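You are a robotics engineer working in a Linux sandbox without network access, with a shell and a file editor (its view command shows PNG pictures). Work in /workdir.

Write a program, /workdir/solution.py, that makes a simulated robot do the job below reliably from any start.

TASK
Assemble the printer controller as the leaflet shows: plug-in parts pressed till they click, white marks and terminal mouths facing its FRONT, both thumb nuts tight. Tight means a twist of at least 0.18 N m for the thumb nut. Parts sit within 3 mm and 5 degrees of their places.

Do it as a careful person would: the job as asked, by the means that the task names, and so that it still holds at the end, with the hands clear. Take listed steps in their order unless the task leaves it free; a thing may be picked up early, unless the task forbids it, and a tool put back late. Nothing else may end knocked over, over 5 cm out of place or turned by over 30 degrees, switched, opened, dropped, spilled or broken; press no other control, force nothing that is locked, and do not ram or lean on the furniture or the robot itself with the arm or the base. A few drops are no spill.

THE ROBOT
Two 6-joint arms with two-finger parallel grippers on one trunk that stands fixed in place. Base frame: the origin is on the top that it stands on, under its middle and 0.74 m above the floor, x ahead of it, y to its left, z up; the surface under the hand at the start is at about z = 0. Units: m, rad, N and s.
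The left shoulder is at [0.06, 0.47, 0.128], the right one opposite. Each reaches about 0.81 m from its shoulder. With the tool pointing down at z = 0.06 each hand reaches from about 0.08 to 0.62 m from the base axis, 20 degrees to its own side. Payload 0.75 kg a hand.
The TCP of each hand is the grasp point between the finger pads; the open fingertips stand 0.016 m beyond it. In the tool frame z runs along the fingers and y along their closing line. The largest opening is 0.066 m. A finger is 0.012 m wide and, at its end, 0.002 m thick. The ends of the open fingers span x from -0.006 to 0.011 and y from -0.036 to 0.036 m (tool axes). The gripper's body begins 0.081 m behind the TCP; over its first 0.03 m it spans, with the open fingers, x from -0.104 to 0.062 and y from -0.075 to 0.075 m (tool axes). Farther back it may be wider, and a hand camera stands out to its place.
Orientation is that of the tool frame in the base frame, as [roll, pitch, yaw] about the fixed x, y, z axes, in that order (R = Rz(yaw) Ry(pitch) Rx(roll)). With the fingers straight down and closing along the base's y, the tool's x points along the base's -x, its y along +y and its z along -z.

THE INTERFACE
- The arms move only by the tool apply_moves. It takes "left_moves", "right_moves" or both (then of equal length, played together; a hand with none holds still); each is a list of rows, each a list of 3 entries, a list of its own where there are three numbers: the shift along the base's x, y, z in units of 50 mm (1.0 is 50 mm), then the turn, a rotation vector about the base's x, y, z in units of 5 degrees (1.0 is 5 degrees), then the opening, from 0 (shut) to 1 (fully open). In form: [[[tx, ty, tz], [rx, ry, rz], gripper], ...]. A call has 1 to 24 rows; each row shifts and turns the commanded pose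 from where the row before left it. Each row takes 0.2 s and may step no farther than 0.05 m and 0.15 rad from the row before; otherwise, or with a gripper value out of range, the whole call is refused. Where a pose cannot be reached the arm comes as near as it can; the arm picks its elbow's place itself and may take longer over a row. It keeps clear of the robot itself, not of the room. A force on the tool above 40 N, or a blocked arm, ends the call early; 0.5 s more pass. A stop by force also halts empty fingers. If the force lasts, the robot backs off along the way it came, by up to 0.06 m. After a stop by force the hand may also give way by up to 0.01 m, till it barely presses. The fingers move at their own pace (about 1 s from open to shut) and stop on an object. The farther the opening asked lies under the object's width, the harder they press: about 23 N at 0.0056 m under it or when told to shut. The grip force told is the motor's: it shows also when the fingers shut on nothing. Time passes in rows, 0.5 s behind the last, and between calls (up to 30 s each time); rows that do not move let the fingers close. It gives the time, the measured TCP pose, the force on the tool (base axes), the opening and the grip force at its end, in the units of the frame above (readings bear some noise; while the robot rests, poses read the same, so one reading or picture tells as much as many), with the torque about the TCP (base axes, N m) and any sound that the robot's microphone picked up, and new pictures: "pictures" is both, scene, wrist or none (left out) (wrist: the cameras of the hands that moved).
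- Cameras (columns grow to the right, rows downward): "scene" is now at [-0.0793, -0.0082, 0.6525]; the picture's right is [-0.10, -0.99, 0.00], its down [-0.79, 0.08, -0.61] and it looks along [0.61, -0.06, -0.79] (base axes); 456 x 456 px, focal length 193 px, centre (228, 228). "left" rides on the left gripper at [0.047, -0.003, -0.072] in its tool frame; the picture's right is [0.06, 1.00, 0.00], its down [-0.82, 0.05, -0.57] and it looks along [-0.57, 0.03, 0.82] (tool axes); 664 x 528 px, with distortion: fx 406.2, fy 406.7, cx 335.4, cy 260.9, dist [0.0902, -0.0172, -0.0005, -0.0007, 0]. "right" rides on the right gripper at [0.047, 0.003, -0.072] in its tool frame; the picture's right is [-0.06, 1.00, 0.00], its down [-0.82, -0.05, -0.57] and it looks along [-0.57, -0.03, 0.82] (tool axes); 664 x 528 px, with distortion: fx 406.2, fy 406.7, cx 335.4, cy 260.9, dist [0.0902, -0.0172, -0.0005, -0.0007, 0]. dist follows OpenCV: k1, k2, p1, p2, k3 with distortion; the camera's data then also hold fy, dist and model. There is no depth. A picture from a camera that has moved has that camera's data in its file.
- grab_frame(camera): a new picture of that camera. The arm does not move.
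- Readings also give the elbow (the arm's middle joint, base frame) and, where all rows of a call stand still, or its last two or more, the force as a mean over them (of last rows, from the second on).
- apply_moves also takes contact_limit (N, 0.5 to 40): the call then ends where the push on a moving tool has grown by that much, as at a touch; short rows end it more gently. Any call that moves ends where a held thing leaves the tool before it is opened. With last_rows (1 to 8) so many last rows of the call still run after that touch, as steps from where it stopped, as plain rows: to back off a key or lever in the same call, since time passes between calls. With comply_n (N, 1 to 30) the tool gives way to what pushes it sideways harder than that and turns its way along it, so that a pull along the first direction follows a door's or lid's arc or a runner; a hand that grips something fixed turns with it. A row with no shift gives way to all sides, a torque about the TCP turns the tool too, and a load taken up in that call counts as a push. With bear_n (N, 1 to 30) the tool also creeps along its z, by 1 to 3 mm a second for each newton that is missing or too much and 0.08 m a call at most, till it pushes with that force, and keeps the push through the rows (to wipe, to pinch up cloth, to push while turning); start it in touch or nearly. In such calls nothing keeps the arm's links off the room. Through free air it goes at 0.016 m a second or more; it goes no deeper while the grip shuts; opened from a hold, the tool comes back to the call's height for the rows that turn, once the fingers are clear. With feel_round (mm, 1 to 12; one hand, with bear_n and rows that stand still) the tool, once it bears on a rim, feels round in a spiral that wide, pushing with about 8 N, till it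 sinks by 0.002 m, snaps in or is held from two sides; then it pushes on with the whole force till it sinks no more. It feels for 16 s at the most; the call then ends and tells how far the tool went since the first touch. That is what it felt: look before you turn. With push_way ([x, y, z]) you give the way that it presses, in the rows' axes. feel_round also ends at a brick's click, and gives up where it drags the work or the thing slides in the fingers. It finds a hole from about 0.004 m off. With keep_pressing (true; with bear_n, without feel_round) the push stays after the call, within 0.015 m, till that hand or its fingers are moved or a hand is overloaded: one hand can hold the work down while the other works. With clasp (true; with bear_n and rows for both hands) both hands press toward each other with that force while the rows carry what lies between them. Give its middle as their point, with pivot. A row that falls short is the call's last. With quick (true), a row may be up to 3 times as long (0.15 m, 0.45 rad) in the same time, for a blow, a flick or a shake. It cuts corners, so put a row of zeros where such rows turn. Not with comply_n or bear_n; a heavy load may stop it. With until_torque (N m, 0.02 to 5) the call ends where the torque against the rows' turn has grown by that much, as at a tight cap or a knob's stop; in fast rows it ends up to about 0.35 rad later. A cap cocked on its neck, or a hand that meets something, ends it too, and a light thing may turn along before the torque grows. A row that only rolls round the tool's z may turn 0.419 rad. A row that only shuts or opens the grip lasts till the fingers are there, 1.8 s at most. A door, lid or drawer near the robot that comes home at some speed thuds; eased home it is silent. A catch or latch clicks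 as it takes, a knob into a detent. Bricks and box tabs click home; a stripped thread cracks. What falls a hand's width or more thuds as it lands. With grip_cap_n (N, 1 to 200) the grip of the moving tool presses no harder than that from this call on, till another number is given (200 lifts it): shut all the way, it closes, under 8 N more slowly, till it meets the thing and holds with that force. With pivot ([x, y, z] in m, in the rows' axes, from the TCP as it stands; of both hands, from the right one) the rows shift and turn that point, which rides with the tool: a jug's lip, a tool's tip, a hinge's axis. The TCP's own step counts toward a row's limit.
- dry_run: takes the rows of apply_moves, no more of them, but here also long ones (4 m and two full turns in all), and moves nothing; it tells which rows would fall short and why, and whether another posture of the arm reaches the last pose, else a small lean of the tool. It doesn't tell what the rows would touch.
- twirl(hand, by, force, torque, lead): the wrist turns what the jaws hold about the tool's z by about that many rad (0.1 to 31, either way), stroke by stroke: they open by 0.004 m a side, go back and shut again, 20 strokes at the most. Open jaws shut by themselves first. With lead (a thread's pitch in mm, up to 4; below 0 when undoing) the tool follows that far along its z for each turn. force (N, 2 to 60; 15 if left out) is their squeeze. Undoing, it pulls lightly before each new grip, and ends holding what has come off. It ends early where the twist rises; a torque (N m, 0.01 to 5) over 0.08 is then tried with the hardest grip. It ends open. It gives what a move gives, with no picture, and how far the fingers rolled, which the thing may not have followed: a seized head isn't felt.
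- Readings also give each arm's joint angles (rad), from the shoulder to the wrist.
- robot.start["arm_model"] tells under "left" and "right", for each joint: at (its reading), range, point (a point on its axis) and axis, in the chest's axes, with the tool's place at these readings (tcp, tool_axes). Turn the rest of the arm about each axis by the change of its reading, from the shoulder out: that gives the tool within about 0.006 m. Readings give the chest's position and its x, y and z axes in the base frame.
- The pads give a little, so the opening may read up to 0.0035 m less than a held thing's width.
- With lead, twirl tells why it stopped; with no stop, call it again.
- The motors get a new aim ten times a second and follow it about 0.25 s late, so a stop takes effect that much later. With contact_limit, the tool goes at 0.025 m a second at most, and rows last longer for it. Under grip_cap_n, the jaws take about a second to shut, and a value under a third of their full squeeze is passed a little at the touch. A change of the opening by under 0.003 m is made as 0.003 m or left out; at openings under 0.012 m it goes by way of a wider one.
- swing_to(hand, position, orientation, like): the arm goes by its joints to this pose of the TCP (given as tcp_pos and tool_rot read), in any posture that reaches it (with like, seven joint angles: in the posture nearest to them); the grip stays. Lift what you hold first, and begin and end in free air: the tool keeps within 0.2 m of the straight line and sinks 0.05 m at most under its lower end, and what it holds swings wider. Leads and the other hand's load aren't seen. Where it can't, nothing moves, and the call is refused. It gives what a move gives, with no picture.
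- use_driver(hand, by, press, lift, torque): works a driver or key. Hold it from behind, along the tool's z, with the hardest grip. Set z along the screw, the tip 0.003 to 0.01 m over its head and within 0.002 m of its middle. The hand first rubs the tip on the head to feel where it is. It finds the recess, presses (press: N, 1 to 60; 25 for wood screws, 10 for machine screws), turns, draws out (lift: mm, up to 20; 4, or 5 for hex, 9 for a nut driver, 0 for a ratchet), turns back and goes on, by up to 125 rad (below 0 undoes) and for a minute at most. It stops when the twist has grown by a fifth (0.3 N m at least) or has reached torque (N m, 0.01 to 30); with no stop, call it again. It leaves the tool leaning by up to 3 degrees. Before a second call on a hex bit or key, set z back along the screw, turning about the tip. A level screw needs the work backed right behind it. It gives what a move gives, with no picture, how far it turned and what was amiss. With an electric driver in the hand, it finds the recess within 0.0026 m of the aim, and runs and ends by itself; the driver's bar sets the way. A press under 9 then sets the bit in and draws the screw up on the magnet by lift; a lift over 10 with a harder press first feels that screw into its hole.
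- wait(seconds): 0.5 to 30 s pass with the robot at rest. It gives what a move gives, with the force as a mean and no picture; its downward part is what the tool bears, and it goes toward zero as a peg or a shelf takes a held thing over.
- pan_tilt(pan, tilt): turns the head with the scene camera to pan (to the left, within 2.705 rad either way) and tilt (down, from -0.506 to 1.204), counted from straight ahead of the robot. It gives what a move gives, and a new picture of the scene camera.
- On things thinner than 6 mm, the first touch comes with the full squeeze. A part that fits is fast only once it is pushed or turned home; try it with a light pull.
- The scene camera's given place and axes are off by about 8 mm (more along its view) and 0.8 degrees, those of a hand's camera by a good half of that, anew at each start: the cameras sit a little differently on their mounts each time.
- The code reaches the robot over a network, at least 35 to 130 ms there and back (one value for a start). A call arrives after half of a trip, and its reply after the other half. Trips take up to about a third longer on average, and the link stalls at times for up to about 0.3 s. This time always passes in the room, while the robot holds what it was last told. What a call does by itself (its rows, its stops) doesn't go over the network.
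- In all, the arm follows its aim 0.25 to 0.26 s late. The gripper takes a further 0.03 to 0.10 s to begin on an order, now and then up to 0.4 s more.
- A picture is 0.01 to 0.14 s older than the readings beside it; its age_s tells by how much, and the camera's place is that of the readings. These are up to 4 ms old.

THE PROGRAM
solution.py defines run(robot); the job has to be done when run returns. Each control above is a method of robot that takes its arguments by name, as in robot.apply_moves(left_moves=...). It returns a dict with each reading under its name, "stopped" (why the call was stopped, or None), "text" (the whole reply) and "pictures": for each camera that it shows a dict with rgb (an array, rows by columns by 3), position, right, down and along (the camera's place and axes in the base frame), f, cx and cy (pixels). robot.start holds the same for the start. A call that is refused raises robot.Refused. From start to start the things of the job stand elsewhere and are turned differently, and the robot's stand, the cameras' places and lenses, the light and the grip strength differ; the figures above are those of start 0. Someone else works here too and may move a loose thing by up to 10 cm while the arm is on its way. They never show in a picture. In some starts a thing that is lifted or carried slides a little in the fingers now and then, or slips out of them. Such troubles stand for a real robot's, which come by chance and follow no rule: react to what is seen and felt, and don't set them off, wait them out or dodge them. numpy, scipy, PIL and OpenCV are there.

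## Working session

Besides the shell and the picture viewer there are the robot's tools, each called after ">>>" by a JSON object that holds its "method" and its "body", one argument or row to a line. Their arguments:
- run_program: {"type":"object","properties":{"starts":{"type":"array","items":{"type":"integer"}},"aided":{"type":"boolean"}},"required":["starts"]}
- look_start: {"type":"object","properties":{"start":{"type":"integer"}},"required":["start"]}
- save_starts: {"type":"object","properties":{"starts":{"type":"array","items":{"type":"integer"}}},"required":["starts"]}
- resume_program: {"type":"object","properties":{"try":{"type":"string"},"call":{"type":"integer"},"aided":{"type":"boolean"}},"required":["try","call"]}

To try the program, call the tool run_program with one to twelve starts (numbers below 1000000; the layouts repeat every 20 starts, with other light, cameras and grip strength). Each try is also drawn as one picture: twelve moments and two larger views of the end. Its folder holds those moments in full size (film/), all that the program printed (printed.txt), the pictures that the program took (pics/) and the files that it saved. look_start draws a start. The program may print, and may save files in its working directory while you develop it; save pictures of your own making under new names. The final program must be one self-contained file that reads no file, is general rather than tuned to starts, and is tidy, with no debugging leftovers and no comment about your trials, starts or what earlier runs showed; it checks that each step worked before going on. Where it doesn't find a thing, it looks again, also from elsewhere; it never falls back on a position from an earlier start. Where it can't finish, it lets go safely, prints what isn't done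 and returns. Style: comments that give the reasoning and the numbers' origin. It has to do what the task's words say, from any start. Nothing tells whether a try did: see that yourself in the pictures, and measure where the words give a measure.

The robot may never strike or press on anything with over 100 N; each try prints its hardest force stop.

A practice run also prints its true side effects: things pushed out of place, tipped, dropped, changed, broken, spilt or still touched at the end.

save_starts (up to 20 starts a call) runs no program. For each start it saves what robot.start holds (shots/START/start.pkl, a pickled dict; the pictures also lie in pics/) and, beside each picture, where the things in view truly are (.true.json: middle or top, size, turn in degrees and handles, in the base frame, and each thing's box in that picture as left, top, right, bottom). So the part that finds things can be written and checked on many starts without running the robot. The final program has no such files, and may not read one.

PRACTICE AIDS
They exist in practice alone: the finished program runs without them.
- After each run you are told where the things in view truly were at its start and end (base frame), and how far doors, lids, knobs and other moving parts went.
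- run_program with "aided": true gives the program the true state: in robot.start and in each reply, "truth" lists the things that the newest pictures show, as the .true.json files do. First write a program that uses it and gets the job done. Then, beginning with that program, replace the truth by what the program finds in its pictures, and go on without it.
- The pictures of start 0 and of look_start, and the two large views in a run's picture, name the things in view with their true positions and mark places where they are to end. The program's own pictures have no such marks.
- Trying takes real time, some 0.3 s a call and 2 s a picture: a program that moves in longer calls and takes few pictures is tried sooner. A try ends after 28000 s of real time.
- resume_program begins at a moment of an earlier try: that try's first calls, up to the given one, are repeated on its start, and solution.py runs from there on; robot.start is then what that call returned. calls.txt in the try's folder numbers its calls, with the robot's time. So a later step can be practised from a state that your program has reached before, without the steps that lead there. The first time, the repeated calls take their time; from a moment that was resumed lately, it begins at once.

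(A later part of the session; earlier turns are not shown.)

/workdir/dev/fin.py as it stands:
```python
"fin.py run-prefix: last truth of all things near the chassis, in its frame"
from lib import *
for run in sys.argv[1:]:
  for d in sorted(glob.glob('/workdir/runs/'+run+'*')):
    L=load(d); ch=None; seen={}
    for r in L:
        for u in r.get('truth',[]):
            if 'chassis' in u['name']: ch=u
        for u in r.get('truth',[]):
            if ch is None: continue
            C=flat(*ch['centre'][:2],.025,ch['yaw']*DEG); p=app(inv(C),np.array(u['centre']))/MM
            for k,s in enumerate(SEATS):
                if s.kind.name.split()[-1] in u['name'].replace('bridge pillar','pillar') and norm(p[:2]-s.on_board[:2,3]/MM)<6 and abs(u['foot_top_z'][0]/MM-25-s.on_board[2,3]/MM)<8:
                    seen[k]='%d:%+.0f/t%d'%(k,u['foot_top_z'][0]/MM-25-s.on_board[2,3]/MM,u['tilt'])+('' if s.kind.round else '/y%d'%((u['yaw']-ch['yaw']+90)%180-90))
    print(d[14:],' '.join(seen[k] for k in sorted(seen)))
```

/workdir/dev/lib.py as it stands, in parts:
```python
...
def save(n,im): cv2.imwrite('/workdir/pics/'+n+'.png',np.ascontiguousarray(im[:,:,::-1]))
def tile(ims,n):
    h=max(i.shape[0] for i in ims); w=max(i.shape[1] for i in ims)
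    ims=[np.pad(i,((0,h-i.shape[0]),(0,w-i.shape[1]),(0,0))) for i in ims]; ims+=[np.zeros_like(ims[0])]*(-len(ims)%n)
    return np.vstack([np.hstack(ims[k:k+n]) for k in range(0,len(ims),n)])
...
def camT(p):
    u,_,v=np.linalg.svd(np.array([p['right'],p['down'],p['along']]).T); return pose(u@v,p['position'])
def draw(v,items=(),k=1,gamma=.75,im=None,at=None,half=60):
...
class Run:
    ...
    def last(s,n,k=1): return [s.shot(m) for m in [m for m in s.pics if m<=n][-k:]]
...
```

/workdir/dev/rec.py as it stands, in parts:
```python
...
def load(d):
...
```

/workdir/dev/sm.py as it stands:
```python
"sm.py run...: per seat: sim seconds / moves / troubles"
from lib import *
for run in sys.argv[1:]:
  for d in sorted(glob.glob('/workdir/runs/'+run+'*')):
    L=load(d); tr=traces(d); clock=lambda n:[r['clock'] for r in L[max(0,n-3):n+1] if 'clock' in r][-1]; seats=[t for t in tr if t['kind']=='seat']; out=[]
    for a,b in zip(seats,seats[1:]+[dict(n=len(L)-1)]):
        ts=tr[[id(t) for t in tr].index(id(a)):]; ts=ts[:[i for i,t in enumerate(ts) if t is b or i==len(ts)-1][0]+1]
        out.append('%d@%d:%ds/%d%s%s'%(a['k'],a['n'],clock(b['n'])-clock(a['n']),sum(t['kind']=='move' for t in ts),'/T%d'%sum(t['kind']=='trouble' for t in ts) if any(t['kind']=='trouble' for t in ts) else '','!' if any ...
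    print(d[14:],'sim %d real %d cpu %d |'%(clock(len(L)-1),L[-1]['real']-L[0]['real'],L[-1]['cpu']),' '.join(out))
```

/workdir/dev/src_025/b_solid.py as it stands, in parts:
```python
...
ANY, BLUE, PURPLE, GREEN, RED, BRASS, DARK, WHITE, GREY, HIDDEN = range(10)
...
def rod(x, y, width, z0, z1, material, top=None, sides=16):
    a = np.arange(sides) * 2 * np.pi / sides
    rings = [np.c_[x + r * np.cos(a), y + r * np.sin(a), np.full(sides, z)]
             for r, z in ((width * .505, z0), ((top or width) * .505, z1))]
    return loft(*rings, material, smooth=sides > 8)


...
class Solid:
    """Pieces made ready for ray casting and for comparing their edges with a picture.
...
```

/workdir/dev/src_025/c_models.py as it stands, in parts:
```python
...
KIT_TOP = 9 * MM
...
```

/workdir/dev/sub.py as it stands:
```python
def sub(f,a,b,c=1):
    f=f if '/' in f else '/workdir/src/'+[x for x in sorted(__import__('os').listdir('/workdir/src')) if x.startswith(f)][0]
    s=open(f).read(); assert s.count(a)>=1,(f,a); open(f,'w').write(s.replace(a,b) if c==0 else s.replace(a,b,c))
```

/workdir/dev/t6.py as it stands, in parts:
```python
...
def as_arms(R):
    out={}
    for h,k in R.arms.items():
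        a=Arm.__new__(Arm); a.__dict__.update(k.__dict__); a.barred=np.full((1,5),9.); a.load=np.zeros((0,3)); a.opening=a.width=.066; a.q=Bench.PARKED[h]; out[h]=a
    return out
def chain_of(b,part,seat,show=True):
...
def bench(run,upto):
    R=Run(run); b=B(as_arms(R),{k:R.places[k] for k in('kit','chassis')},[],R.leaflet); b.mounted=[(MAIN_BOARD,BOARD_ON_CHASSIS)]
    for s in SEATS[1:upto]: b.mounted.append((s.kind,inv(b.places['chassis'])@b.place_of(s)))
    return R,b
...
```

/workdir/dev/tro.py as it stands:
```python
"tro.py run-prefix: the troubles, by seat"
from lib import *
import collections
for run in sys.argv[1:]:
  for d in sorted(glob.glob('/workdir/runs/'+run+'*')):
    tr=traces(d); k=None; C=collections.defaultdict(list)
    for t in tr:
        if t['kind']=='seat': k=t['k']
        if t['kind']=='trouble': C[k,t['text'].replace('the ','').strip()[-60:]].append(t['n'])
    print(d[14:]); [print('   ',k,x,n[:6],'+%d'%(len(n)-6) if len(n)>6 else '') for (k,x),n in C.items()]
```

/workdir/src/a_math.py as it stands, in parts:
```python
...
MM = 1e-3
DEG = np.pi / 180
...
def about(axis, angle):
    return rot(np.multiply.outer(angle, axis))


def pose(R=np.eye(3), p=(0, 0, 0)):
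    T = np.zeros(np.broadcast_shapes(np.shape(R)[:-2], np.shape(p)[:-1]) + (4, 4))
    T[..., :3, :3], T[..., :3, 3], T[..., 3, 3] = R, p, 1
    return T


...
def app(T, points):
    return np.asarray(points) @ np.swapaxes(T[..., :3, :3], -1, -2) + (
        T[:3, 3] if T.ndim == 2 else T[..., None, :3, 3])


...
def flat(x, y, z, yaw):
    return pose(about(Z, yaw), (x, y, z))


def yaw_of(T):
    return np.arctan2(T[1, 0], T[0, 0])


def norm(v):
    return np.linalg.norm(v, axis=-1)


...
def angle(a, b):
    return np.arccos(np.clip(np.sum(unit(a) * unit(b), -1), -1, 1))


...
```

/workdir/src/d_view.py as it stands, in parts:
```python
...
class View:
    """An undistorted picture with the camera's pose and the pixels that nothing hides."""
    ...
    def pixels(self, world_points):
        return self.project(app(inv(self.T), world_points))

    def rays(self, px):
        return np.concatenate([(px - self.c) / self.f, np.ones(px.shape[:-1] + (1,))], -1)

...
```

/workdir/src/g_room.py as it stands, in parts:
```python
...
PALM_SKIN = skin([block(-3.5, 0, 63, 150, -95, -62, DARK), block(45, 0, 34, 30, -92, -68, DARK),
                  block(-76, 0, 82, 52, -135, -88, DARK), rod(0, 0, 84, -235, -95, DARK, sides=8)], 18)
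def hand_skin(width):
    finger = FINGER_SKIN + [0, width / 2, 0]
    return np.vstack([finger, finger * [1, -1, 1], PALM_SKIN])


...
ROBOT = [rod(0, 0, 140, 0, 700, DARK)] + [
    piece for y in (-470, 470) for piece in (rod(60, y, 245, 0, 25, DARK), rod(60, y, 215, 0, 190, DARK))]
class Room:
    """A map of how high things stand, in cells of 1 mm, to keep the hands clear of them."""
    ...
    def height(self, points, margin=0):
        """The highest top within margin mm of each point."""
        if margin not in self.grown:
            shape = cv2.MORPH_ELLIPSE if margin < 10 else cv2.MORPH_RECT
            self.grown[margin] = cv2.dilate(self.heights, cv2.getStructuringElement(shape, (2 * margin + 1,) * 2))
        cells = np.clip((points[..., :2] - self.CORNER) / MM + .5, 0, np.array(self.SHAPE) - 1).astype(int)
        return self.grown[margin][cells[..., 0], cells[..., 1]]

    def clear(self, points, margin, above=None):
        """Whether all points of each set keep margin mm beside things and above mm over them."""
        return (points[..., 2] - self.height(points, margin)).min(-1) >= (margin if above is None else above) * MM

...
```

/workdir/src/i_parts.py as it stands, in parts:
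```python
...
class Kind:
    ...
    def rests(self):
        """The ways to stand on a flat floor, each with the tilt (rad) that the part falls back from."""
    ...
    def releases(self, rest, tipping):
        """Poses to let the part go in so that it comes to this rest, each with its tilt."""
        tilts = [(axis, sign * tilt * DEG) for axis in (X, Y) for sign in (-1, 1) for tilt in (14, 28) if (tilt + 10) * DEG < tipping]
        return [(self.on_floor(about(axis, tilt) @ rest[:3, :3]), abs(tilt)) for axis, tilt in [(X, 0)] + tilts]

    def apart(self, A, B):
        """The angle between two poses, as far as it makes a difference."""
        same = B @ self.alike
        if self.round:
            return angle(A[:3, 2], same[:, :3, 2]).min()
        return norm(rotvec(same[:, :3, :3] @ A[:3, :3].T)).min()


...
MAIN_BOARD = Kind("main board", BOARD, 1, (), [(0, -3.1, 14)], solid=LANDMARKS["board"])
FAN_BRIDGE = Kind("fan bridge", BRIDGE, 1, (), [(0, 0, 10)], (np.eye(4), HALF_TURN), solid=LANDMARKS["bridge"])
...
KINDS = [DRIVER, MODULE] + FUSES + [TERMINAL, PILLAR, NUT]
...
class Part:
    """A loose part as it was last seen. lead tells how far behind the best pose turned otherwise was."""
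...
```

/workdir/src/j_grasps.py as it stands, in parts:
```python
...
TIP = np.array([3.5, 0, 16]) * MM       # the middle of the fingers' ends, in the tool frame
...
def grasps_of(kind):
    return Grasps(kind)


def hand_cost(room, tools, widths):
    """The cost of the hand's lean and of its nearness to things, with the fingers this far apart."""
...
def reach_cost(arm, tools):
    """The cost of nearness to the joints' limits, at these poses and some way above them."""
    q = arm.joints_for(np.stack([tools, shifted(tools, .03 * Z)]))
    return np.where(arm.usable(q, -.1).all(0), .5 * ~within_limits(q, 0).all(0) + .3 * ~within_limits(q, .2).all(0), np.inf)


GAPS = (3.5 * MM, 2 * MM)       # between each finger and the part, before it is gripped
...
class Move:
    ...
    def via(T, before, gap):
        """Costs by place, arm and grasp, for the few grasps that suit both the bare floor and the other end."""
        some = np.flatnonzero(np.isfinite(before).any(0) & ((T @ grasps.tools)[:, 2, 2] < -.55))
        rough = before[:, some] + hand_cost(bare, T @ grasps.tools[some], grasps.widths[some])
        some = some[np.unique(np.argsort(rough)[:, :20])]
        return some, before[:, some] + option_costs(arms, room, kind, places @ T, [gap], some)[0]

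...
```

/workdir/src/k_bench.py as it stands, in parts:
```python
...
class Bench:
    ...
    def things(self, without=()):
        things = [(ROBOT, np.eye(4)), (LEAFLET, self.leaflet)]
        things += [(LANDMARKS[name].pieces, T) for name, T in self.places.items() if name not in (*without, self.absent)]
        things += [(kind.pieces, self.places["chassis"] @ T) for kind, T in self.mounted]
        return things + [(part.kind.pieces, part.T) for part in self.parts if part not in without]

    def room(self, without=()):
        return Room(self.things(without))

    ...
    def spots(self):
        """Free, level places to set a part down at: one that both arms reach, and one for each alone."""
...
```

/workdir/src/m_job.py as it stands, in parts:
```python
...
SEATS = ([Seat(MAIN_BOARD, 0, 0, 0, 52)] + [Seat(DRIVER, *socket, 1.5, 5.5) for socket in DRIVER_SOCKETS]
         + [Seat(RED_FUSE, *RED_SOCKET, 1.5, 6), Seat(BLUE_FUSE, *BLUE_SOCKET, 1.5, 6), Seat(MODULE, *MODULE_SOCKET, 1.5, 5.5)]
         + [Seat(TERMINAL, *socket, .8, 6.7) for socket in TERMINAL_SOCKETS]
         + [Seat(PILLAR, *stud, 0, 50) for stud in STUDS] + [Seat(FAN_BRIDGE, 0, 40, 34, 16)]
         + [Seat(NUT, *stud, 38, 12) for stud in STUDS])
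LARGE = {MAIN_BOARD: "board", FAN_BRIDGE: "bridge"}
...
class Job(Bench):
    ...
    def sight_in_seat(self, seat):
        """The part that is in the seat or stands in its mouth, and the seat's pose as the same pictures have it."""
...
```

View /workdir/runs/026_start12/pics/000_scene.png

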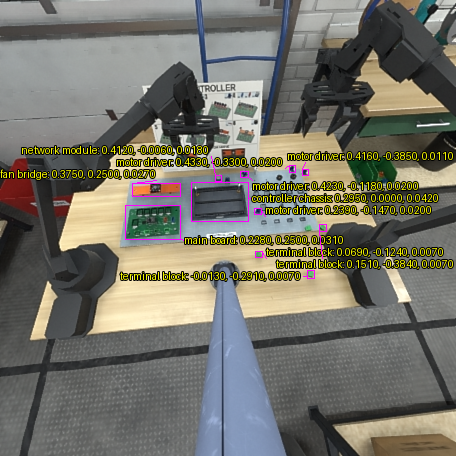

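```bash
cd /workdir/dev; cat > t11.py <<'E'
from t6 import *
R,b=bench('025_start10',10); seat=SEATS[10]; kind=seat.kind
b.places['kit']=flat(.335,0,.009,-np.pi/2)
for rest,tip in kind.rests:
    if abs(rest[2,1])>.9:
      for yaw in (131,-49):
        for d in (-6,0,6):
          T=flat(.151,-.384,0,0)@pose(about(Z,(yaw+d)*DEG-yaw_of(rest)))@rest
          print(rest[2,:3].round(),yaw+d,T[:3,2].round(1),chain_of(b,Part(kind,T),seat),flush=True)
E
timeout 500 python t11.py
```

```text
[0. 1. 0.] 125 [0.8 0.6 0. ] 23.5r w18 30>15 t75 | 4.7r w18 45>45 t0 | 0.0r w13 0>0!
[0. 1. 0.] 131 [0.8 0.7 0. ] 23.5r w18 30>15 t75 | 4.7r w18 45>45 t0 | 0.0r w13 0>0!
[0. 1. 0.] 137 [0.7 0.7 0. ] 23.5r w18 30>15 t75 | 4.7r w18 45>45 t0 | 0.0r w13 0>0!
[0. 1. 0.] -55 [-0.8 -0.6  0. ] NONE
[0. 1. 0.] -49 [-0.8 -0.7  0. ] NONE
[0. 1. 0.] -43 [-0.7 -0.7  0. ] NONE
[ 0. -1.  0.] 125 [-0.8 -0.6  0. ] NONE
[ 0. -1.  0.] 131 [-0.8 -0.7  0. ] NONE
[ 0. -1.  0.] 137 [-0.7 -0.7  0. ] NONE
[ 0. -1.  0.] -55 [0.8 0.6 0. ] 8.0r w18 29>15 t75 | 4.4r w18 44>45 t0 | 0.0r w13 0>0!
[ 0. -1.  0.] -49 [0.8 0.7 0. ] 8.0r w18 29>15 t75 | 4.4r w18 44>45 t0 | 0.0r w13 0>0!
[ 0. -1.  0.] -43 [0.7 0.7 0. ] 8.0r w18 29>15 t75 | 4.4r w18 44>45 t0 | 0.0r w13 0>0!
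```

```bash
cd /workdir/dev; python - <<'E'
from lib import *
r=pickle.load(open('/workdir/shots/12/start.pkl','rb')); ims=[]
for cam,half in (('scene',60),('right',90)):
    p=r['pictures'][cam]; v=View(p,camT(p)); S=Solid([rod(60,-470,245,0,25,DARK,sides=32)],6)
    print(v.pixels(np.array([.151,-.384,.007])))
    ims.append(cv2.resize(draw(v,[(S,np.eye(4))],k=5,gamma=.5,at=np.array([.11,-.43,.007]),half=half),(600,600)))
save('a',tile(ims,2))
E
```

```text
[323.1  230.88]
[ 154.68 -231.16]
```

View /workdir/pics/a.png

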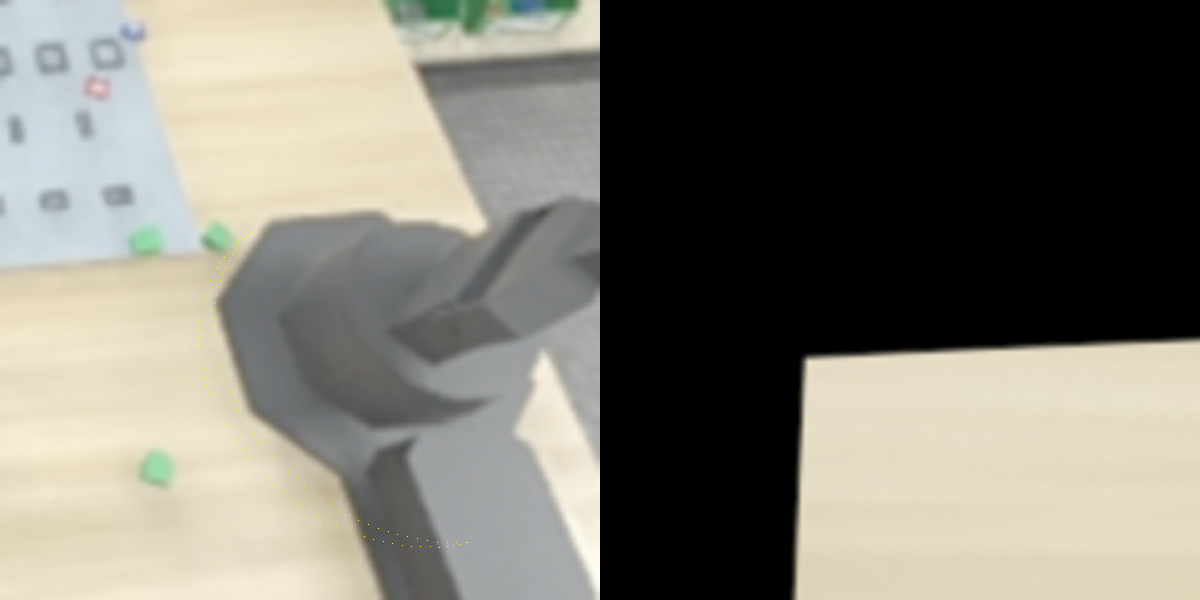

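```bash
cd /workdir/dev; python - <<'E'
from lib import *
r=pickle.load(open('/workdir/shots/12/start.pkl','rb'))
p=r['pictures']['scene']; v=View(p,camT(p)); o=np.round(v.pixels(np.array([.11,-.43,.007])))-60
def back(px,z):
    d=v.T[:3,:3]@v.rays((np.array(px)+.5)/5-.5+o); return v.T[:3,3]+d*(z-v.T[2,3])/d[2]
t=back((217,237),.007); t2=back((157,467),.007); print(t,t2); off=np.array([.151,-.384,.007])-t
for z in (0,.015,.03):
  print(z,[((back(px,z)+off-[.06,-.47,0])[:2]/MM).round().tolist() for px in [(388,212),(272,222),(220,302),(253,410),(340,475)]])
E
grep -n "def rod" -A8 ../src/b_solid.py
```

```text
[ 0.17 -0.38  0.01] [ 0.   -0.29  0.01]
0 [[103.0, -56.0], [103.0, 36.0], [42.0, 96.0], [-39.0, 97.0], [-88.0, 52.0]]
0.015 [[97.0, -44.0], [96.0, 46.0], [37.0, 104.0], [-42.0, 106.0], [-90.0, 62.0]]
0.03 [[90.0, -32.0], [90.0, 56.0], [32.0, 113.0], [-46.0, 114.0], [-92.0, 72.0]]
25:def rod(x, y, width, z0, z1, material, top=None, sides=16):
26-    a = np.arange(sides) * 2 * np.pi / sides
27-    rings = [np.c_[x + r * np.cos(a), y + r * np.sin(a), np.full(sides, z)]
28-             for r, z in ((width * .505, z0), ((top or width) * .505, z1))]
29-    return loft(*rings, material, smooth=sides > 8)
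30-
31-
32-def walls(x, y, wide, deep, thick, z0, z1, material):
33-    return ([block(x + s * (wide - thick) / 2, y, thick, deep, z0, z1, material) for s in (-1, 1)]
```

```bash
cd /workdir/dev; python - <<'E'
from sub import sub
sub('g_room','''ROBOT = [rod(0, 0, 140, 0, 700, DARK)] + [
    piece for y in (-470, 470) for piece in (rod(60, y, 245, 0, 25, DARK), rod(60, y, 215, 0, 190, DARK))]''','''ROBOT = [rod(0, 0, 140, 0, 700, DARK)] + [rod(60, y, 215, 0, 190, DARK) for y in (-470, 470)]''')
E
grep -n ROBOT ../src/*.py; timeout 500 python t11.py
```

```text
../src/g_room.py:37:ROBOT = [rod(0, 0, 140, 0, 700, DARK)] + [rod(60, y, 215, 0, 190, DARK) for y in (-470, 470)]
../src/k_bench.py:21:        things = [(ROBOT, np.eye(4)), (LEAFLET, self.leaflet)]
../src/k_bench.py:38:        unknown = Room([(ROBOT, np.eye(4)), ([block(350, 0, 500, 900, 0, 80, DARK)], np.eye(4))])
[0. 1. 0.] 125 [0.8 0.6 0. ] 23.2r w18 30>15 t75 | 4.7r w18 45>45 t0 | 0.0r w13 0>0!
[0. 1. 0.] 131 [0.8 0.7 0. ] 23.2r w18 30>15 t75 | 4.7r w18 45>45 t0 | 0.0r w13 0>0!
[0. 1. 0.] 137 [0.7 0.7 0. ] 23.2r w18 30>15 t75 | 4.7r w18 45>45 t0 | 0.0r w13 0>0!
[0. 1. 0.] -55 [-0.8 -0.6  0. ] NONE
[0. 1. 0.] -49 [-0.8 -0.7  0. ] NONE
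[0. 1. 0.] -43 [-0.7 -0.7  0. ] NONE
[ 0. -1.  0.] 125 [-0.8 -0.6  0. ] NONE
[ 0. -1.  0.] 131 [-0.8 -0.7  0. ] NONE
[ 0. -1.  0.] 137 [-0.7 -0.7  0. ] NONE
[ 0. -1.  0.] -55 [0.8 0.6 0. ] 7.7r w18 29>15 t75 | 4.4r w18 44>45 t0 | 0.0r w13 0>0!
[ 0. -1.  0.] -49 [0.8 0.7 0. ] 7.7r w18 29>15 t75 | 4.4r w18 44>45 t0 | 0.0r w13 0>0!
[ 0. -1.  0.] -43 [0.7 0.7 0. ] 7.7r w18 29>15 t75 | 4.4r w18 44>45 t0 | 0.0r w13 0>0!
```

```bash
cd /workdir/dev; cat > t12.py <<'E'
from t6 import *
R,b=bench('025_start10',10); seat=SEATS[10]; kind=seat.kind
b.places['kit']=flat(.335,0,.009,-np.pi/2); room=b.room(); g=grasps_of(kind)
rest=[r for r,_ in kind.rests if r[2,1]>.9][0]
T=flat(.151,-.384,0,0)@pose(about(Z,(-49)*DEG-yaw_of(rest)))@rest
tools=T@g.tools; k=np.flatnonzero(tools[:,2,2]<-.55); tools=tools[k]; w=g.widths[k]
rc=reach_cost(b.arms['right'],tools); palm=app(tools,PALM_SKIN); fp=room.clear(palm,8,6); hc=hand_cost(room,tools,w+2*GAPS[1])
print(len(k),np.isfinite(rc).sum(),fp.sum(),(fp&np.isfinite(rc)).sum(),np.isfinite(hc).sum(),np.isfinite(hc+rc).sum())
for j in np.flatnonzero(fp)[::6]:
    P=app(tools[j],hand_skin(w[j]+2*GAPS[1])); gap=P[:,2]-room.height(P,1); i=gap.argmin()
    print('lean %.0f w %.0f'%(angle(tools[j,:3,2],-Z)/DEG,w[j]/MM),rc[j],hc[j],(gap[i]/MM).round(1),(P[i]/MM).round(),(app(g.tools[k[j]],TIP)/MM).round())
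E
python t12.py
```

```text
692 510 0 0 0 0
```

```bash
cd /workdir/dev; cat >> t12.py <<'E'
d=norm(palm[...,:2]-[.06,-.47]); d=np.where(palm[...,2]<.196,d,9).min(1)
for j in np.argsort(-d)[:40:4]:
    P=palm[j]; gap=P[:,2]-room.height(P,8); i=gap.argmin()
    print('lean %.0f w %.0f d %.0f'%(angle(tools[j,:3,2],-Z)/DEG,w[j]/MM,d[j]/MM),tools[j,:3,2].round(2),tools[j,:3,0].round(2),rc[j],(gap[i]/MM).round(1),(P[i]/MM).round(),(PALM_SKIN[i]/MM).round())
print(T[:3,3],app(T,kind.middle))
E
python t12.py
```

```text
692 510 0 0 0 0
lean 52 w 18 d 154 [-0.6  -0.52 -0.61] [-0.46 -0.4   0.79] 0.0 -45.3 [ 250. -263.  -27.] [-117.   26.  -88.]
lean 52 w 18 d 151 [-0.6  -0.52 -0.61] [-0.46 -0.4   0.79] 0.0 -44.8 [ 248. -266.  -27.] [-117.   26.  -88.]
lean 52 w 18 d 148 [-0.6  -0.52 -0.61] [-0.46 -0.4   0.79] 0.0 -50.1 [ 245. -267.  -32.] [-117.   26.  -88.]
lean 45 w 18 d 142 [-0.53 -0.46 -0.71] [-0.53 -0.46  0.71] 0.0 -24.3 [ 287. -301.   -6.] [-117.  -26.  -88.]
lean 45 w 18 d 138 [-0.53 -0.46 -0.71] [-0.53 -0.46  0.71] 0.0 -24.3 [ 250. -264.   -6.] [-117.   26.  -88.]
lean 45 w 18 d 136 [-0.53 -0.46 -0.71] [-0.53 -0.46  0.71] 0.0 -30.0 [ 248. -265.  -12.] [-117.   26.  -88.]
lean 45 w 18 d 132 [-0.53 -0.46 -0.71] [-0.53 -0.46  0.71] 0.0 -26.4 [ 246. -267.   -8.] [-117.   26.  -88.]
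lean 52 w 18 d 129 [-0.6  -0.52 -0.61] [ 0.46  0.4  -0.79] inf -7.8 [ 224. -320.   10.] [ 62.   0. -68.]
lean 52 w 18 d 127 [-0.6  -0.52 -0.61] [ 0.46  0.4  -0.79] inf -9.3 [ 223. -322.    9.] [ 62.   0. -68.]
lean 52 w 18 d 125 [-0.6  -0.52 -0.61] [ 0.46  0.4  -0.79] inf -7.3 [ 222. -323.   11.] [ 62.   0. -68.]
[ 0.16 -0.38  0.01] [ 0.15 -0.38  0.01]
```

```bash
cd /workdir/dev; cat >> t12.py <<'E'
print('--')
room2=Room([t for t in b.things() if t[0] is not ROBOT]); hc=hand_cost(room2,tools,w+2*GAPS[0]); ok=np.flatnonzero(np.isfinite(hc+rc))
for j in ok[np.argsort(-d[ok])][:8]: print('lean %.0f w %.0f d %.0f'%(angle(tools[j,:3,2],-Z)/DEG,w[j]/MM,d[j]/MM),tools[j,:3,0].round(2),hc[j],rc[j],g.costs[k[j]])
E
python t12.py | sed -n '/--/,$p'
```

```text
--
lean 30 w 18 d 115 [-0.65 -0.57  0.5 ] 0.4444444444444438 0.0 0.27735555485044183
lean 30 w 18 d 114 [-0.65 -0.57  0.5 ] 0.7444444444444438 0.0 0.11649658092772619
lean 30 w 18 d 113 [-0.65 -0.57  0.5 ] 0.4444444444444438 0.0 0.26308682468615363
lean 30 w 18 d 112 [-0.65 -0.57  0.5 ] 0.4444444444444438 0.0 0.10000000000000009
lean 30 w 18 d 111 [-0.65 -0.57  0.5 ] 0.4444444444444438 0.0 0.3415112878465911
lean 30 w 18 d 110 [-0.65 -0.57  0.5 ] 0.7444444444444438 0.0 0.0016464154456234947
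lean 30 w 18 d 110 [-0.65 -0.57  0.5 ] 0.4444444444444438 0.0 0.13405765622829913
lean 30 w 18 d 108 [-0.65 -0.57  0.5 ] 0.7444444444444438 0.0 0.007106781186547506
```

```bash
cd /workdir/dev; python - <<'E'
from sub import sub
sub('g_room','rod(60, y, 215, 0, 190, DARK)','rod(60, y, 203, 0, 190, DARK)')
E
sed -i 's/for d in (-6,0,6)/for d in (0,)/' t11.py; timeout 500 python t11.py; cat > t13.py <<'E'
from t6 import *
R,b=bench('025_start10',int(sys.argv[1])); seat=SEATS[int(sys.argv[1])]; kind=seat.kind; xy=b.spots()[1]+[.02,-.03,0]; print(xy)
for rest,tip in kind.rests[1:]:
    for yaw in (0,100,230):
        print(kind.name,rest[2,:3].round(1),yaw,chain_of(b,Part(kind,flat(*xy,yaw*DEG)@rest),seat),flush=True)
E
(timeout 500 python t13.py 17 > /tmp/a.txt 2>&1 &  timeout 500 python t13.py 3 > /tmp/b.txt 2>&1; wait); cat /tmp/a.txt /tmp/b.txt
```

```text
[0. 1. 0.] 131 [0.8 0.7 0. ] 23.2r w18 22>22 t89 | 4.7r w18 45>45 t0 | 0.0r w13 0>0!
[0. 1. 0.] -49 [-0.8 -0.7  0. ] 23.2r w18 29>15 t103 | 4.7r w18 45>45 t0 | 0.0r w13 0>0!
[ 0. -1.  0.] 131 [-0.8 -0.7  0. ] 7.6r w18 30>16 t103 | 4.4r w18 44>45 t0 | 0.0r w13 0>0!
[ 0. -1.  0.] -49 [0.8 0.7 0. ] 7.7r w18 22>22 t89 | 4.4r w18 44>45 t0 | 0.0r w13 0>0!
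[ 0.24 -0.14  0.01]
thumb nut [-0. -0. -1.] 0 26.8r w26 45>46 t90 | 3.9r w26 31>31 t27 | 0.3r w26 0>0!
thumb nut [-0. -0. -1.] 100 26.8r w26 45>46 t90 | 3.9r w26 31>31 t27 | 0.3r w26 0>0!
thumb nut [-0. -0. -1.] 230 26.8r w26 45>46 t90 | 3.9r w26 31>31 t27 | 0.3r w26 0>0!
thumb nut [ 1.   0.2 -0. ] 0 4.0r w26 34>31 t27 | 0.3r w26 0>0!
thumb nut [ 1.   0.2 -0. ] 100 3.8r w26 30>31 t27 | 0.3r w26 0>0!
thumb nut [ 1.   0.2 -0. ] 230 3.9r w26 22>39 t27 | 0.3r w26 0>0!
[ 0.24 -0.14  0.01]
motor driver [-0. -0. -1.] 0 24.8r w25 29>30 t119 | 4.6l w15 30>47 t27 | 0.2l w15 7>7!
motor driver [-0. -0. -1.] 100 24.8r w21 29>29 t120 | 4.6l w14 31>47 t27 | 0.2l w15 7>7!
motor driver [-0. -0. -1.] 230 25.0l w25 30>30 t119 | 4.8l w15 22>54 t27 | 0.2l w15 7>7!
motor driver [ 0.   0.9 -0.5] 0 5.6r w14 34>54 t27 | 0.4r w15 15>14!
motor driver [ 0.   0.9 -0.5] 100 5.5r w14 42>46 t27 | 0.4r w15 15>14!
motor driver [ 0.   0.9 -0.5] 230 24.9r w21 2>2 t117 | 5.1r w14 49>39 t27 | 0.2l w15 7>7!
motor driver [ 1.   0.  -0.3] 0 5.4r w25 37>39 t27 | 0.4r w15 14>14!
motor driver [ 1.   0.  -0.3] 100 4.8r w25 37>39 t27 | 0.4r w15 14>14!
motor driver [ 1.   0.  -0.3] 230 4.5l w15 37>39 t27 | 0.2l w15 7>7!
motor driver [-1.   0.  -0.3] 0 5.4r w25 37>39 t27 | 0.4r w15 14>14!
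motor driver [-1.   0.  -0.3] 100 4.3r w15 37>39 t27 | 0.2l w15 7>7!
motor driver [-1.   0.  -0.3] 230 5.7r w25 30>47 t27 | 0.4r w15 14>14!
motor driver [ 0.  -1.  -0.3] 0 4.3l w14 38>39 t27 | 0.2l w15 7>7!
motor driver [ 0.  -1.  -0.3] 100 4.9r w21 38>39 t27 | 0.2l w15 7>7!
motor driver [ 0.  -1.  -0.3] 230 4.9r w21 38>39 t27 | 0.4r w15 14>14!
```

```bash
cd /workdir/dev; python - <<'E'
from sub import sub
sub('j_grasps','''    for rest, tipping in kind.rests:
        if tipping < 14 * DEG and not kind.round:
            continue
        # Where even a second move would not do, each step toward upright counts as progress.
        tilt = angle((rest @ kind.alike)[:, :3, 2], Z).min()
        onward = np.min([via(rest @ same, give + .5 * grasps.costs, GAPS[0])[1].min((1, 2), initial=12 + 2 * tilt)
                         for same in kind.alike], 0)'''.replace('12 + 2','12 + 5'),'''    # The second move goes to the seat, or else stands the part up for a third one.
    second = give + .5 * grasps.costs
    for rest, tipping in kind.rests:
        for release, awry in kind.releases(rest, tipping) if rest[2, 2] > .99 else ():
            standing = hand_cost(bare, release @ grasps.tools, grasps.widths + 2 * GAPS[0])
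            second = np.minimum(second, standing + awry + grasps.costs + setting_down + 1)
    for rest, tipping in kind.rests:
        if tipping < 14 * DEG and not kind.round:
            continue
        # Where even that would not do, each step toward upright counts as progress.
        onward = np.min([via(rest @ same, second, GAPS[0])[1].min((1, 2), initial=14 + 5 * Part(kind, rest).tilt)
                         for same in kind.alike], 0) + doubt * rng.random(len(places))''')
sub('j_grasps','''    take = taking.min((0, 1)) + grasps.costs + doubt * np.random.default_rng(int(doubt * 100)).random(len(grasps.costs))''','''    rng = np.random.default_rng(int(doubt * 100))
    take = taking.min((0, 1)) + grasps.costs + doubt * rng.random(len(grasps.costs))''')
sub('j_grasps','doubt is added at random to the grasps\' costs','doubt is added at random to the costs')
E
sed -i 's/for yaw in (0,100,230)/for yaw in (100,230)/' t13.py
(timeout 500 python t13.py 17 > /tmp/a.txt 2>&1; timeout 500 python t11.py >> /tmp/a.txt 2>&1; timeout 500 python t13.py 7 >> /tmp/a.txt 2>&1 ) &  timeout 500 python t13.py 3 > /tmp/b.txt 2>&1; wait; cat /tmp/a.txt /tmp/b.txt
```

```text
[ 0.24 -0.14  0.01]
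thumb nut [-0. -0. -1.] 100 11.7r w26 45>46 t90 | 3.9r w26 31>31 t27 | 0.3r w26 0>0!
thumb nut [-0. -0. -1.] 230 11.7r w26 45>46 t90 | 3.9r w26 31>31 t27 | 0.3r w26 0>0!
thumb nut [ 1.   0.2 -0. ] 100 3.8r w26 30>31 t27 | 0.3r w26 0>0!
thumb nut [ 1.   0.2 -0. ] 230 3.9r w26 22>39 t27 | 0.3r w26 0>0!
[0. 1. 0.] 131 [0.8 0.7 0. ] 8.6r w18 22>22 t89 | 4.2r w18 37>52 t0 | 0.0r w13 0>0!
[0. 1. 0.] -49 [-0.8 -0.7  0. ] 8.5r w18 29>15 t103 | 4.2r w18 37>52 t0 | 0.0r w13 0>0!
[ 0. -1.  0.] 131 [-0.8 -0.7  0. ] 7.6r w18 30>16 t103 | 4.4r w18 44>45 t0 | 0.0r w13 0>0!
[ 0. -1.  0.] -49 [0.8 0.7 0. ] 7.7r w18 22>22 t89 | 4.4r w18 44>45 t0 | 0.0r w13 0>0!
[ 0.24 -0.14  0.01]
blue fuse [0. 1. 0.] 100 4.3r w5 45>45!
blue fuse [0. 1. 0.] 230 6.0r w5 0>0 t89 | 4.0r w5 52>37!
blue fuse [-0. -0. -1.] 100 8.3r w5 37>52 t89 | 4.1r w5 45>45!
blue fuse [-0. -0. -1.] 230 32.1r w5 0>0 t180 | 9.6r w19 22>39 t117 | 6.0r w19 37>52!
[ 0.24 -0.14  0.01]
motor driver [-0. -0. -1.] 100 8.6r w21 29>29 t120 | 4.3l w14 38>39 t27 | 0.2l w15 7>7!
motor driver [-0. -0. -1.] 230 8.9l w25 30>30 t119 | 4.4r w15 37>39 t27 | 0.4r w15 14>14!
motor driver [ 0.   0.9 -0.5] 100 5.5r w14 42>46 t27 | 0.4r w15 15>14!
motor driver [ 0.   0.9 -0.5] 230 8.2r w21 2>2 t117 | 4.8r w14 49>39 t27 | 0.2l w15 7>7!
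motor driver [ 1.   0.  -0.3] 100 4.8r w25 37>39 t27 | 0.4r w15 14>14!
motor driver [ 1.   0.  -0.3] 230 4.5l w15 37>39 t27 | 0.2l w15 7>7!
motor driver [-1.   0.  -0.3] 100 4.3r w15 37>39 t27 | 0.2l w15 7>7!
motor driver [-1.   0.  -0.3] 230 5.7r w25 30>47 t27 | 0.4r w15 14>14!
motor driver [ 0.  -1.  -0.3] 100 4.9r w21 38>39 t27 | 0.2l w15 7>7!
motor driver [ 0.  -1.  -0.3] 230 4.9r w21 38>39 t27 | 0.4r w15 14>14!
```

```bash
cd /workdir/dev; cat > t14.py <<'E'
from t6 import *
class C(B):
    def close_shots(s,point,count,distance,unlike,unlisted):
        if unlike: return unlike
        return s.given
out=[]
import builtins
for d in sys.argv[1:]:
    R=Run(d); ck=None
    for j,t in enumerate(R.tr):
        if t['kind']=='ckpt': ck=t
        if t['kind']=='seat': seat=SEATS[t['k']]; k=t['k']; cnt=0
        if t['kind']=='result' and k not in(6,7) and cnt<2:
            cnt+=1
            b=C(as_arms(R),dict(ck['places']),[],R.leaflet); b.mounted=[((KINDS+[MAIN_BOARD,FAN_BRIDGE])[i],T) for i,T in ck['mounted']]; b.absent=LARGE.get(seat.kind)
            ch=[u for u in R.tr[:j] if u['kind']=='chassis'][-1]; b.places['chassis']=flat(*ch['T'][:2,3],KIT_TOP,yaw_of(ch['T']))
            b.given=R.last(t['n'],2); log=[]
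            globals()['trace']=None
            import lib; lib.trace=lambda kind,**kw: log.append((kind,kw))
            t0=time.time()
            try: part,place=b.sight_in_seat(seat)
            except Trouble as e: print(e); continue
            r=[kw for kind,kw in log if kind=='result'][-1]
            print(d[-2:],k,t['n'],'old a%.2f'%t['agreed'],'new a%.2f c%.0f'%(r['agreed'],r['colour']),(r['off']/MM).round(1),'%.0f'%(seat.kind.apart(r['T'],np.eye(4))/DEG),'OK' if part else 'NONE','%.0fs'%(time.time()-t0),flush=True)
E
(timeout 560 python t14.py 025_start13 025_start1 > /tmp/a.txt 2>&1 &  timeout 560 python t14.py 025_start10 > /tmp/b.txt 2>&1; wait); cat /tmp/a.txt /tmp/b.txt
```

```text
13 0 144 old a0.69 new a0.69 c0 [-0.3 -0.2 -0. ] 0 OK 0s
13 1 193 old a0.86 new a0.87 c354 [-0.1  0.2  0.2] 1 OK 1s
13 2 248 old a0.76 new a0.76 c295 [ 0.2  0.4 -0.6] 1 OK 1s
13 3 294 old a0.83 new a0.82 c333 [0.  0.1 0.1] 1 OK 1s
13 4 342 old a0.76 new a0.76 c305 [0.2 0.3 0.6] 0 OK 1s
13 5 394 old a0.85 new a0.85 c368 [-0.   0.1 -0.2] 1 OK 1s
13 8 1207 old a0.71 new a0.72 c43 [-0.3  0.3  0.7] 2 OK 1s
13 9 1286 old a0.54 new a0.55 c78 [-0.2 -0.2  0.2] 3 OK 1s
13 10 1377 old a0.57 new a0.63 c93 [-0.   0.4 -0.5] 2 OK 1s
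13 11 1471 old a0.79 new a0.78 c117 [-0.2 -0.3 -0.2] 1 OK 1s
13 12 1753 old a0.64 new a0.65 c118 [ 0.  -0.3  0. ] 1 OK 1s
13 13 1799 old a0.82 new a0.81 c0 [ 0.2  0.3 -1.1] 0 OK 0s
13 14 1846 old a0.80 new a0.80 c0 [0.3 0.  0.7] 0 OK 1s
13 15 1898 old a0.89 new a0.88 c0 [-0.9 -0.1 -0.4] 1 OK 0s
13 16 2077 old a0.69 new a0.68 c0 [-0.4 -0.2 -0. ] 2 OK 1s
13 16 2099 old a0.68 new a0.69 c0 [-0.2 -0.2 -1.2] 2 OK 1s
13 17 2261 old a0.73 new a0.72 c0 [ 0.3  0.4 -0.4] 2 OK 1s
t1 0 144 old a0.73 new a0.73 c0 [-0.1  0.3 -0.6] 1 OK 0s
t1 1 184 old a0.83 new a0.82 c347 [-0.1  0.6 -0.6] 0 OK 1s
t1 2 224 old a0.77 new a0.77 c312 [-0.   0.2  0.3] 3 OK 1s
t1 3 275 old a0.75 new a0.75 c252 [0.1 0.1 0.3] 2 OK 1s
t1 4 319 old a0.89 new a0.89 c345 [ 0.2  0.3 -0.1] 1 OK 1s
t1 5 396 old a0.86 new a0.86 c321 [0.1 0.4 0.1] 1 OK 1s
t1 8 1369 old a0.68 new a0.69 c66 [-0.1 -0.1  0.6] 3 OK 1s
t1 9 1501 old a0.75 new a0.71 c86 [-0.2 -0.7  1.4] 0 OK 1s
t1 10 1578 old a0.70 new a0.70 c96 [-0.5  0.5 -0.3] 3 OK 1s
t1 11 1696 old a0.60 new a0.62 c98 [ 0.  -0.3  0.5] 3 OK 1s
t1 13 2183 old a0.83 new a0.83 c0 [-0.4 -0.8  0.2] 1 OK 0s
t1 14 2229 old a0.77 new a0.79 c0 [ 0.9 -0.4  0.6] 0 OK 1s
t1 15 2276 old a0.96 new a0.96 c0 [-0.2  0.6  0.2] 0 OK 0s
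t1 16 2449 old a0.56 new a0.56 c0 [-0.4  0.3 -0.1] 1 OK 0s
t1 17 2579 old a0.73 new a0.73 c0 [-0.1  0.7  0.3] 2 OK 0s
10 0 146 old a0.74 new a0.74 c0 [ 0.6 -0.6 -0.4] 0 OK 0s
10 1 194 old a0.85 new a0.86 c347 [-0.1  0.3  0.1] 0 OK 1s
10 2 245 old a0.75 new a0.76 c345 [0.  0.3 0.1] 1 OK 1s
10 3 289 old a0.78 new a0.78 c303 [0.2 0.2 0.9] 3 OK 1s
10 4 340 old a0.81 new a0.81 c351 [0.  0.2 0.1] 2 OK 1s
10 5 391 old a0.84 new a0.84 c332 [-0.1  0.3  0.2] 1 OK 1s
10 8 923 old a0.77 new a0.78 c78 [-0.   0.3 -0.1] 4 OK 1s
10 9 1068 old a0.71 new a0.71 c83 [-0.   0.1  0.2] 2 OK 1s
10 11 1797 old a0.71 new a0.70 c82 [0.  0.1 0.2] 2 OK 1s
10 12 1931 old a0.81 new a0.80 c75 [-0.1  0.2  0.1] 2 OK 1s
10 13 1982 old a0.77 new a0.76 c0 [-0.2  0.1  0.1] 0 OK 0s
10 15 2483 old a0.86 new a0.51 c0 [ 0.4  0.9 -4.6] 3 OK 0s
10 16 2641 old a0.71 new a0.70 c0 [ 0.2  0.3 -0.5] 1 OK 0s
10 17 2781 old a0.79 new a0.79 c0 [-0.2 -0.1 -2. ] 1 OK 1s
```

```bash
cd /workdir/dev; python sm.py 025 | cut -c1-330; free -m; df -h /workdir | tail -1; du -sh ../runs
```

```text
025_start1 sim 5439 real 7976 cpu 368 | 0@101:84s/1 1@145:87s/1 2@185:77s/1 3@225:111s/1 4@276:98s/1 5@320:152s/2 6@397:928s/11/T5 7@831:1037s/11/T10! 8@1322:102s/1 9@1370:270s/3/T2 10@1502:141s/2 11@1579:245s/3/T1 12@1697:1002s/14/T15! 13@2134:92s/1 14@2184:89s/1 15@2230:82s/1 16@2277:306s/2 17@2450:238s/1
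025_start10 sim 5944 real 9011 cpu 468 | 0@101:82s/1 1@147:90s/1 2@195:97s/1 3@246:88s/1 4@290:100s/1 5@341:96s/1 6@392:190s/2/T1 7@488:772s/9/T3 8@848:177s/1 9@924:311s/4/T2 10@1069:1352s/14/T9! 11@1711:168s/2 12@1798:256s/3/T1 13@1932:94s/1 14@1983:1122s/0/T15! 15@2430:77s/1 16@2484:303s/2 17@2642:279s/1
025_start13 sim 4645 real 7068 cpu 291 | 0@101:87s/1 1@145:106s/1 2@194:107s/1 3@249:82s/1 4@295:83s/1 5@343:108s/1 6@395:517s/7/T1 7@648:1107s/13/T7! 8@1150:125s/1 9@1208:160s/2 10@1287:159s/2 11@1378:186s/2 12@1472:612s/8/T3 13@1754:89s/1 14@1800:86s/1 15@1847:88s/1 16@1899:338s/2 17@2100:311s/2
025_start2 sim 9547 real 12516 cpu 881 | 0@99:94s/1 1@154:162s/2 2@234:127s/1 3@292:85s/1 4@341:93s/1 5@391:142s/2 6@457:3758s/13/T8! 7@2056:1006s/14/T12! 8@2499:101s/1 9@2546:189s/2 10@2640:167s/2 11@2737:319s/3/T2 12@2890:191s/3 13@2999:130s/1 14@3064:96s/1 15@3115:78s/1 16@3159:1429s/12/T13! 17@3909:1077s/0/T15!
025_start4 sim 195 real 222 cpu 29 | 
025_start8 sim 8399 real 13477 cpu 692 | 0@98:182s/2/T1 1@188:164s/2 2@257:88s/1 3@304:90s/1 4@348:97s/1 5@390:702s/10/T2 6@732:413s/6/T1 7@939:1376s/13/T9 8@1560:154s/2 9@1632:305s/4/T1 10@1774:351s/5/T2 11@1943:293s/4/T1 12@2071:211s/3/T1 13@2180:118s/1 14@2242:184s/2/T1 15@2335:75s/1 16@2383:2068s/14/T13! 17@3589:1240s/1/T15!
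               total        used        free      shared  buff/cache   available
Mem:            3987         433        3246          13         555        3553
Swap:              0           0           0
/dev/vda        252G  4.8G   77G   6% /
3.0G	../runs
```

>>> {"method": "run_program", "body": {
  "starts": [1,2,5,6,8,9,10,12,13,16,17,18],
  "aided": true
}}

```text
start 1: the program ran to its end; ended at 2501 s after 1170 calls; force stops 25, the hardest at 43 N; side effects: control terminal1 is still touched; picture: runs/027_start1/film.png
truly, at the start (base frame, m): controller chassis middle [0.345, 0.0, 0.042], turned -90.0 degrees; main board middle [0.278, 0.25, 0.031], turned -90.0 degrees; bridge pillar middle [0.341, -0.208, 0.026], turned -90.0 degrees; fan bridge middle [0.425, 0.25, 0.027], turned -90.0 degrees; motor driver middle [0.461, -0.013, 0.02], turned -44.0 degrees; motor driver middle [0.406, -0.158, 0.02], turned 87.0 degrees; motor driver middle [0.398, -0.308, 0.02], turned -23.0 degrees; motor driver middle [0.347, -0.322, 0.02], turned 150.0 degrees; motor driver middle [0.514, -0.291, 0.013], turned 118.0 degrees; network module middle [0.305, -0.175, 0.021], turned -90.0 degrees; flat fuse middle [0.471, -0.227, 0.012], turned -94.0 degrees; flat fuse middle [0.303, -0.373, 0.01], turned -90.0 degrees; terminal block middle [0.211, -0.3, 0.016], turned 21.0 degrees; terminal block middle [0.05, -0.299, 0.007], turned 94.0 degrees; terminal block middle [0.238, -0.355, 0.016], turned -111.0 degrees; thumb nut middle [0.421, -0.261, 0.017], turned -180.0 degrees
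truly, at the end (base frame, m): controller chassis middle [0.357, -0.004, 0.042], turned -90.0 degrees; main board middle [0.358, -0.003, 0.035], turned -90.0 degrees; fan bridge middle [0.428, 0.249, 0.027], turned -90.0 degrees; motor driver middle [0.4, -0.003, 0.037], turned -90.0 degrees; motor driver middle [0.4, 0.024, 0.037], turned -89.0 degrees; motor driver middle [0.4, 0.051, 0.037], turned -90.0 degrees; network module middle [0.356, 0.063, 0.036], turned -89.0 degrees; terminal block middle [0.314, 0.05, 0.037], turned -89.0 degrees; terminal block middle [0.314, 0.015, 0.038], turned 90.0 degrees; terminal block middle [0.05, -0.299, 0.007], turned 94.0 degrees; terminal block middle [0.241, -0.356, 0.016], turned -111.0 degrees; thumb nut middle [0.425, -0.262, 0.017], turned -180.0 degrees; controller kit board middle [0.343, -0.001, 0.01], turned -90.0 degrees; controller leaflet middle [0.615, 0.013, 0.133], turned -91.0 degrees
capped

start 2: the simulator could not run this start; take another

start 5: the simulator could not run this start; take another

start 6: the simulator could not run this start; take another

start 8: the simulator could not run this start; take another

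start 9: the simulator could not run this start; take another

start 10: the simulator could not run this start; take another

start 12: the simulator could not run this start; take another

start 13: the simulator could not run this start; take another

start 16: the simulator could not run this start; take another

start 17: the simulator could not run this start; take another

start 18: the simulator could not run this start; take another
```

```bash
cd /workdir; head -30 /tmp/mon.txt; tail -3 /tmp/mon.txt; ls runs | tail -14; for d in runs/027*; do echo $d $(ls $d | tr '\n' ' ') $(wc -l < $d/calls.txt 2>/dev/null); done; dmesg 2>/dev/null | tail -5
```

```text
23:16:52 397 3589 0.66 14 13 12
23:17:52 1605 2382 1.45 165 163 161
23:18:52 1985 2001 1.09 189 188 187
23:19:52 2156 1830 5.04 229 224 216
23:20:52 2618 1368 4.41 265 254 244
23:21:52 3181 805 3.20 371 342 342
23:23:12 3902 84 22.51 320 316 313
23:37:31 3901 85 22.66 321 317 313
23:58:03 3903 83 23.76 327 323 318
00:05:35 2245 1741 13.81 334 333 332
00:06:35 609 3378 5.37 301 14 11
00:07:35 610 3376 1.97 301 15 11
00:08:35 607 3379 0.75 301 15 11
00:09:35 607 3379 0.27 301 14 11
00:10:35 601 3385 0.10 301 14 11
00:11:35 601 3386 0.03 301 14 11
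00:12:35 596 3390 0.01 301 14 11
00:13:35 595 3391 0.00 301 15 11
00:14:35 593 3394 0.00 301 14 11
00:15:35 592 3394 0.00 301 15 11
00:16:35 591 3395 0.03 301 15 11
00:17:35 590 3397 0.04 301 14 11
00:18:35 591 3395 0.13 301 14 11
00:19:35 591 3395 0.08 301 14 11
00:20:35 592 3394 0.18 301 14 11
00:21:35 593 3393 0.06 301 14 11
00:22:35 591 3395 0.02 301 14 11
00:23:35 587 3399 0.06 301 15 11
00:24:35 586 3400 0.02 301 14 11
00:25:35 588 3399 0.04 301 14 11
00:59:36 316 3670 0.02 14 11 11
01:00:36 321 3665 0.00 14 11 3
01:01:36 298 3688 0.00 14 11 3
025_start8
026_start12
027_start1
027_start10
027_start12
027_start13
027_start16
027_start17
027_start18
027_start2
027_start5
027_start6
027_start8
027_start9
runs/027_start1 calls.txt film film.png pics printed.txt rec.pkl solution.py trace.pkl 1170
runs/027_start10 pics printed.txt rec.pkl solution.py trace.pkl
runs/027_start12 pics printed.txt rec.pkl solution.py trace.pkl
runs/027_start13 pics printed.txt rec.pkl solution.py trace.pkl
runs/027_start16 pics printed.txt rec.pkl solution.py trace.pkl
runs/027_start17 pics printed.txt rec.pkl solution.py trace.pkl
runs/027_start18 pics printed.txt rec.pkl solution.py trace.pkl
runs/027_start2 pics printed.txt rec.pkl solution.py trace.pkl
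runs/027_start5 pics printed.txt rec.pkl solution.py trace.pkl
runs/027_start6 pics printed.txt rec.pkl solution.py trace.pkl
runs/027_start8 pics printed.txt rec.pkl solution.py trace.pkl
runs/027_start9 pics printed.txt rec.pkl solution.py trace.pklbash: runs/027_start10/calls.txt: No such file or directory
bash: runs/027_start12/calls.txt: No such file or directory
bash: runs/027_start13/calls.txt: No such file or directory
bash: runs/027_start16/calls.txt: No such file or directory
bash: runs/027_start17/calls.txt: No such file or directory
bash: runs/027_start18/calls.txt: No such file or directory
bash: runs/027_start2/calls.txt: No such file or directory
bash: runs/027_start5/calls.txt: No such file or directory
bash: runs/027_start6/calls.txt: No such file or directory
bash: runs/027_start8/calls.txt: No such file or directory
bash: runs/027_start9/calls.txt: No such file or directory
```

```bash
cd /workdir/dev; python sm.py 027 | cut -c1-400; python tro.py 027_start1 | head -20; python fin.py 027_start1 | head -1
```

```text
027_start1 sim 2500 real 6045 cpu 362 | 0@102:175s/1 1@150:99s/1 2@191:122s/1 3@246:90s/1 4@296:82s/1 5@339:146s/2 6@407:218s/3 7@519:253s/3 8@629:85s/1 9@672:243s/3 10@787:715s/12/T1
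027_start10 sim 233 real 259 cpu 22 | 
027_start12 sim 240 real 266 cpu 24 | 
027_start13 sim 245 real 263 cpu 22 | 
027_start16 sim 253 real 271 cpu 21 | 
027_start17 sim 243 real 259 cpu 21 | 
027_start18 sim 271 real 283 cpu 24 | 
027_start2 sim 244 real 266 cpu 23 | 
027_start5 sim 235 real 250 cpu 21 | 
027_start6 sim 320 real 521 cpu 62 | 0@100:55s/1
027_start8 sim 242 real 278 cpu 30 | 
027_start9 sim 269 real 291 cpu 30 | 
027_start1
    10 CAPPED [1170] 
027_start10
027_start12
027_start13
027_start16
027_start17
027_start18
027_start1 0:-2/t0/y0 1:-0/t0/y0 2:-0/t0/y1 3:-0/t0/y0 4:-0/t0/y0 5:-0/t1/y-1 6:-0/t0/y0 7:-0/t0/y-1 8:-0/t3/y1 9:+0/t0/y1 10:+0/t5/y0
```

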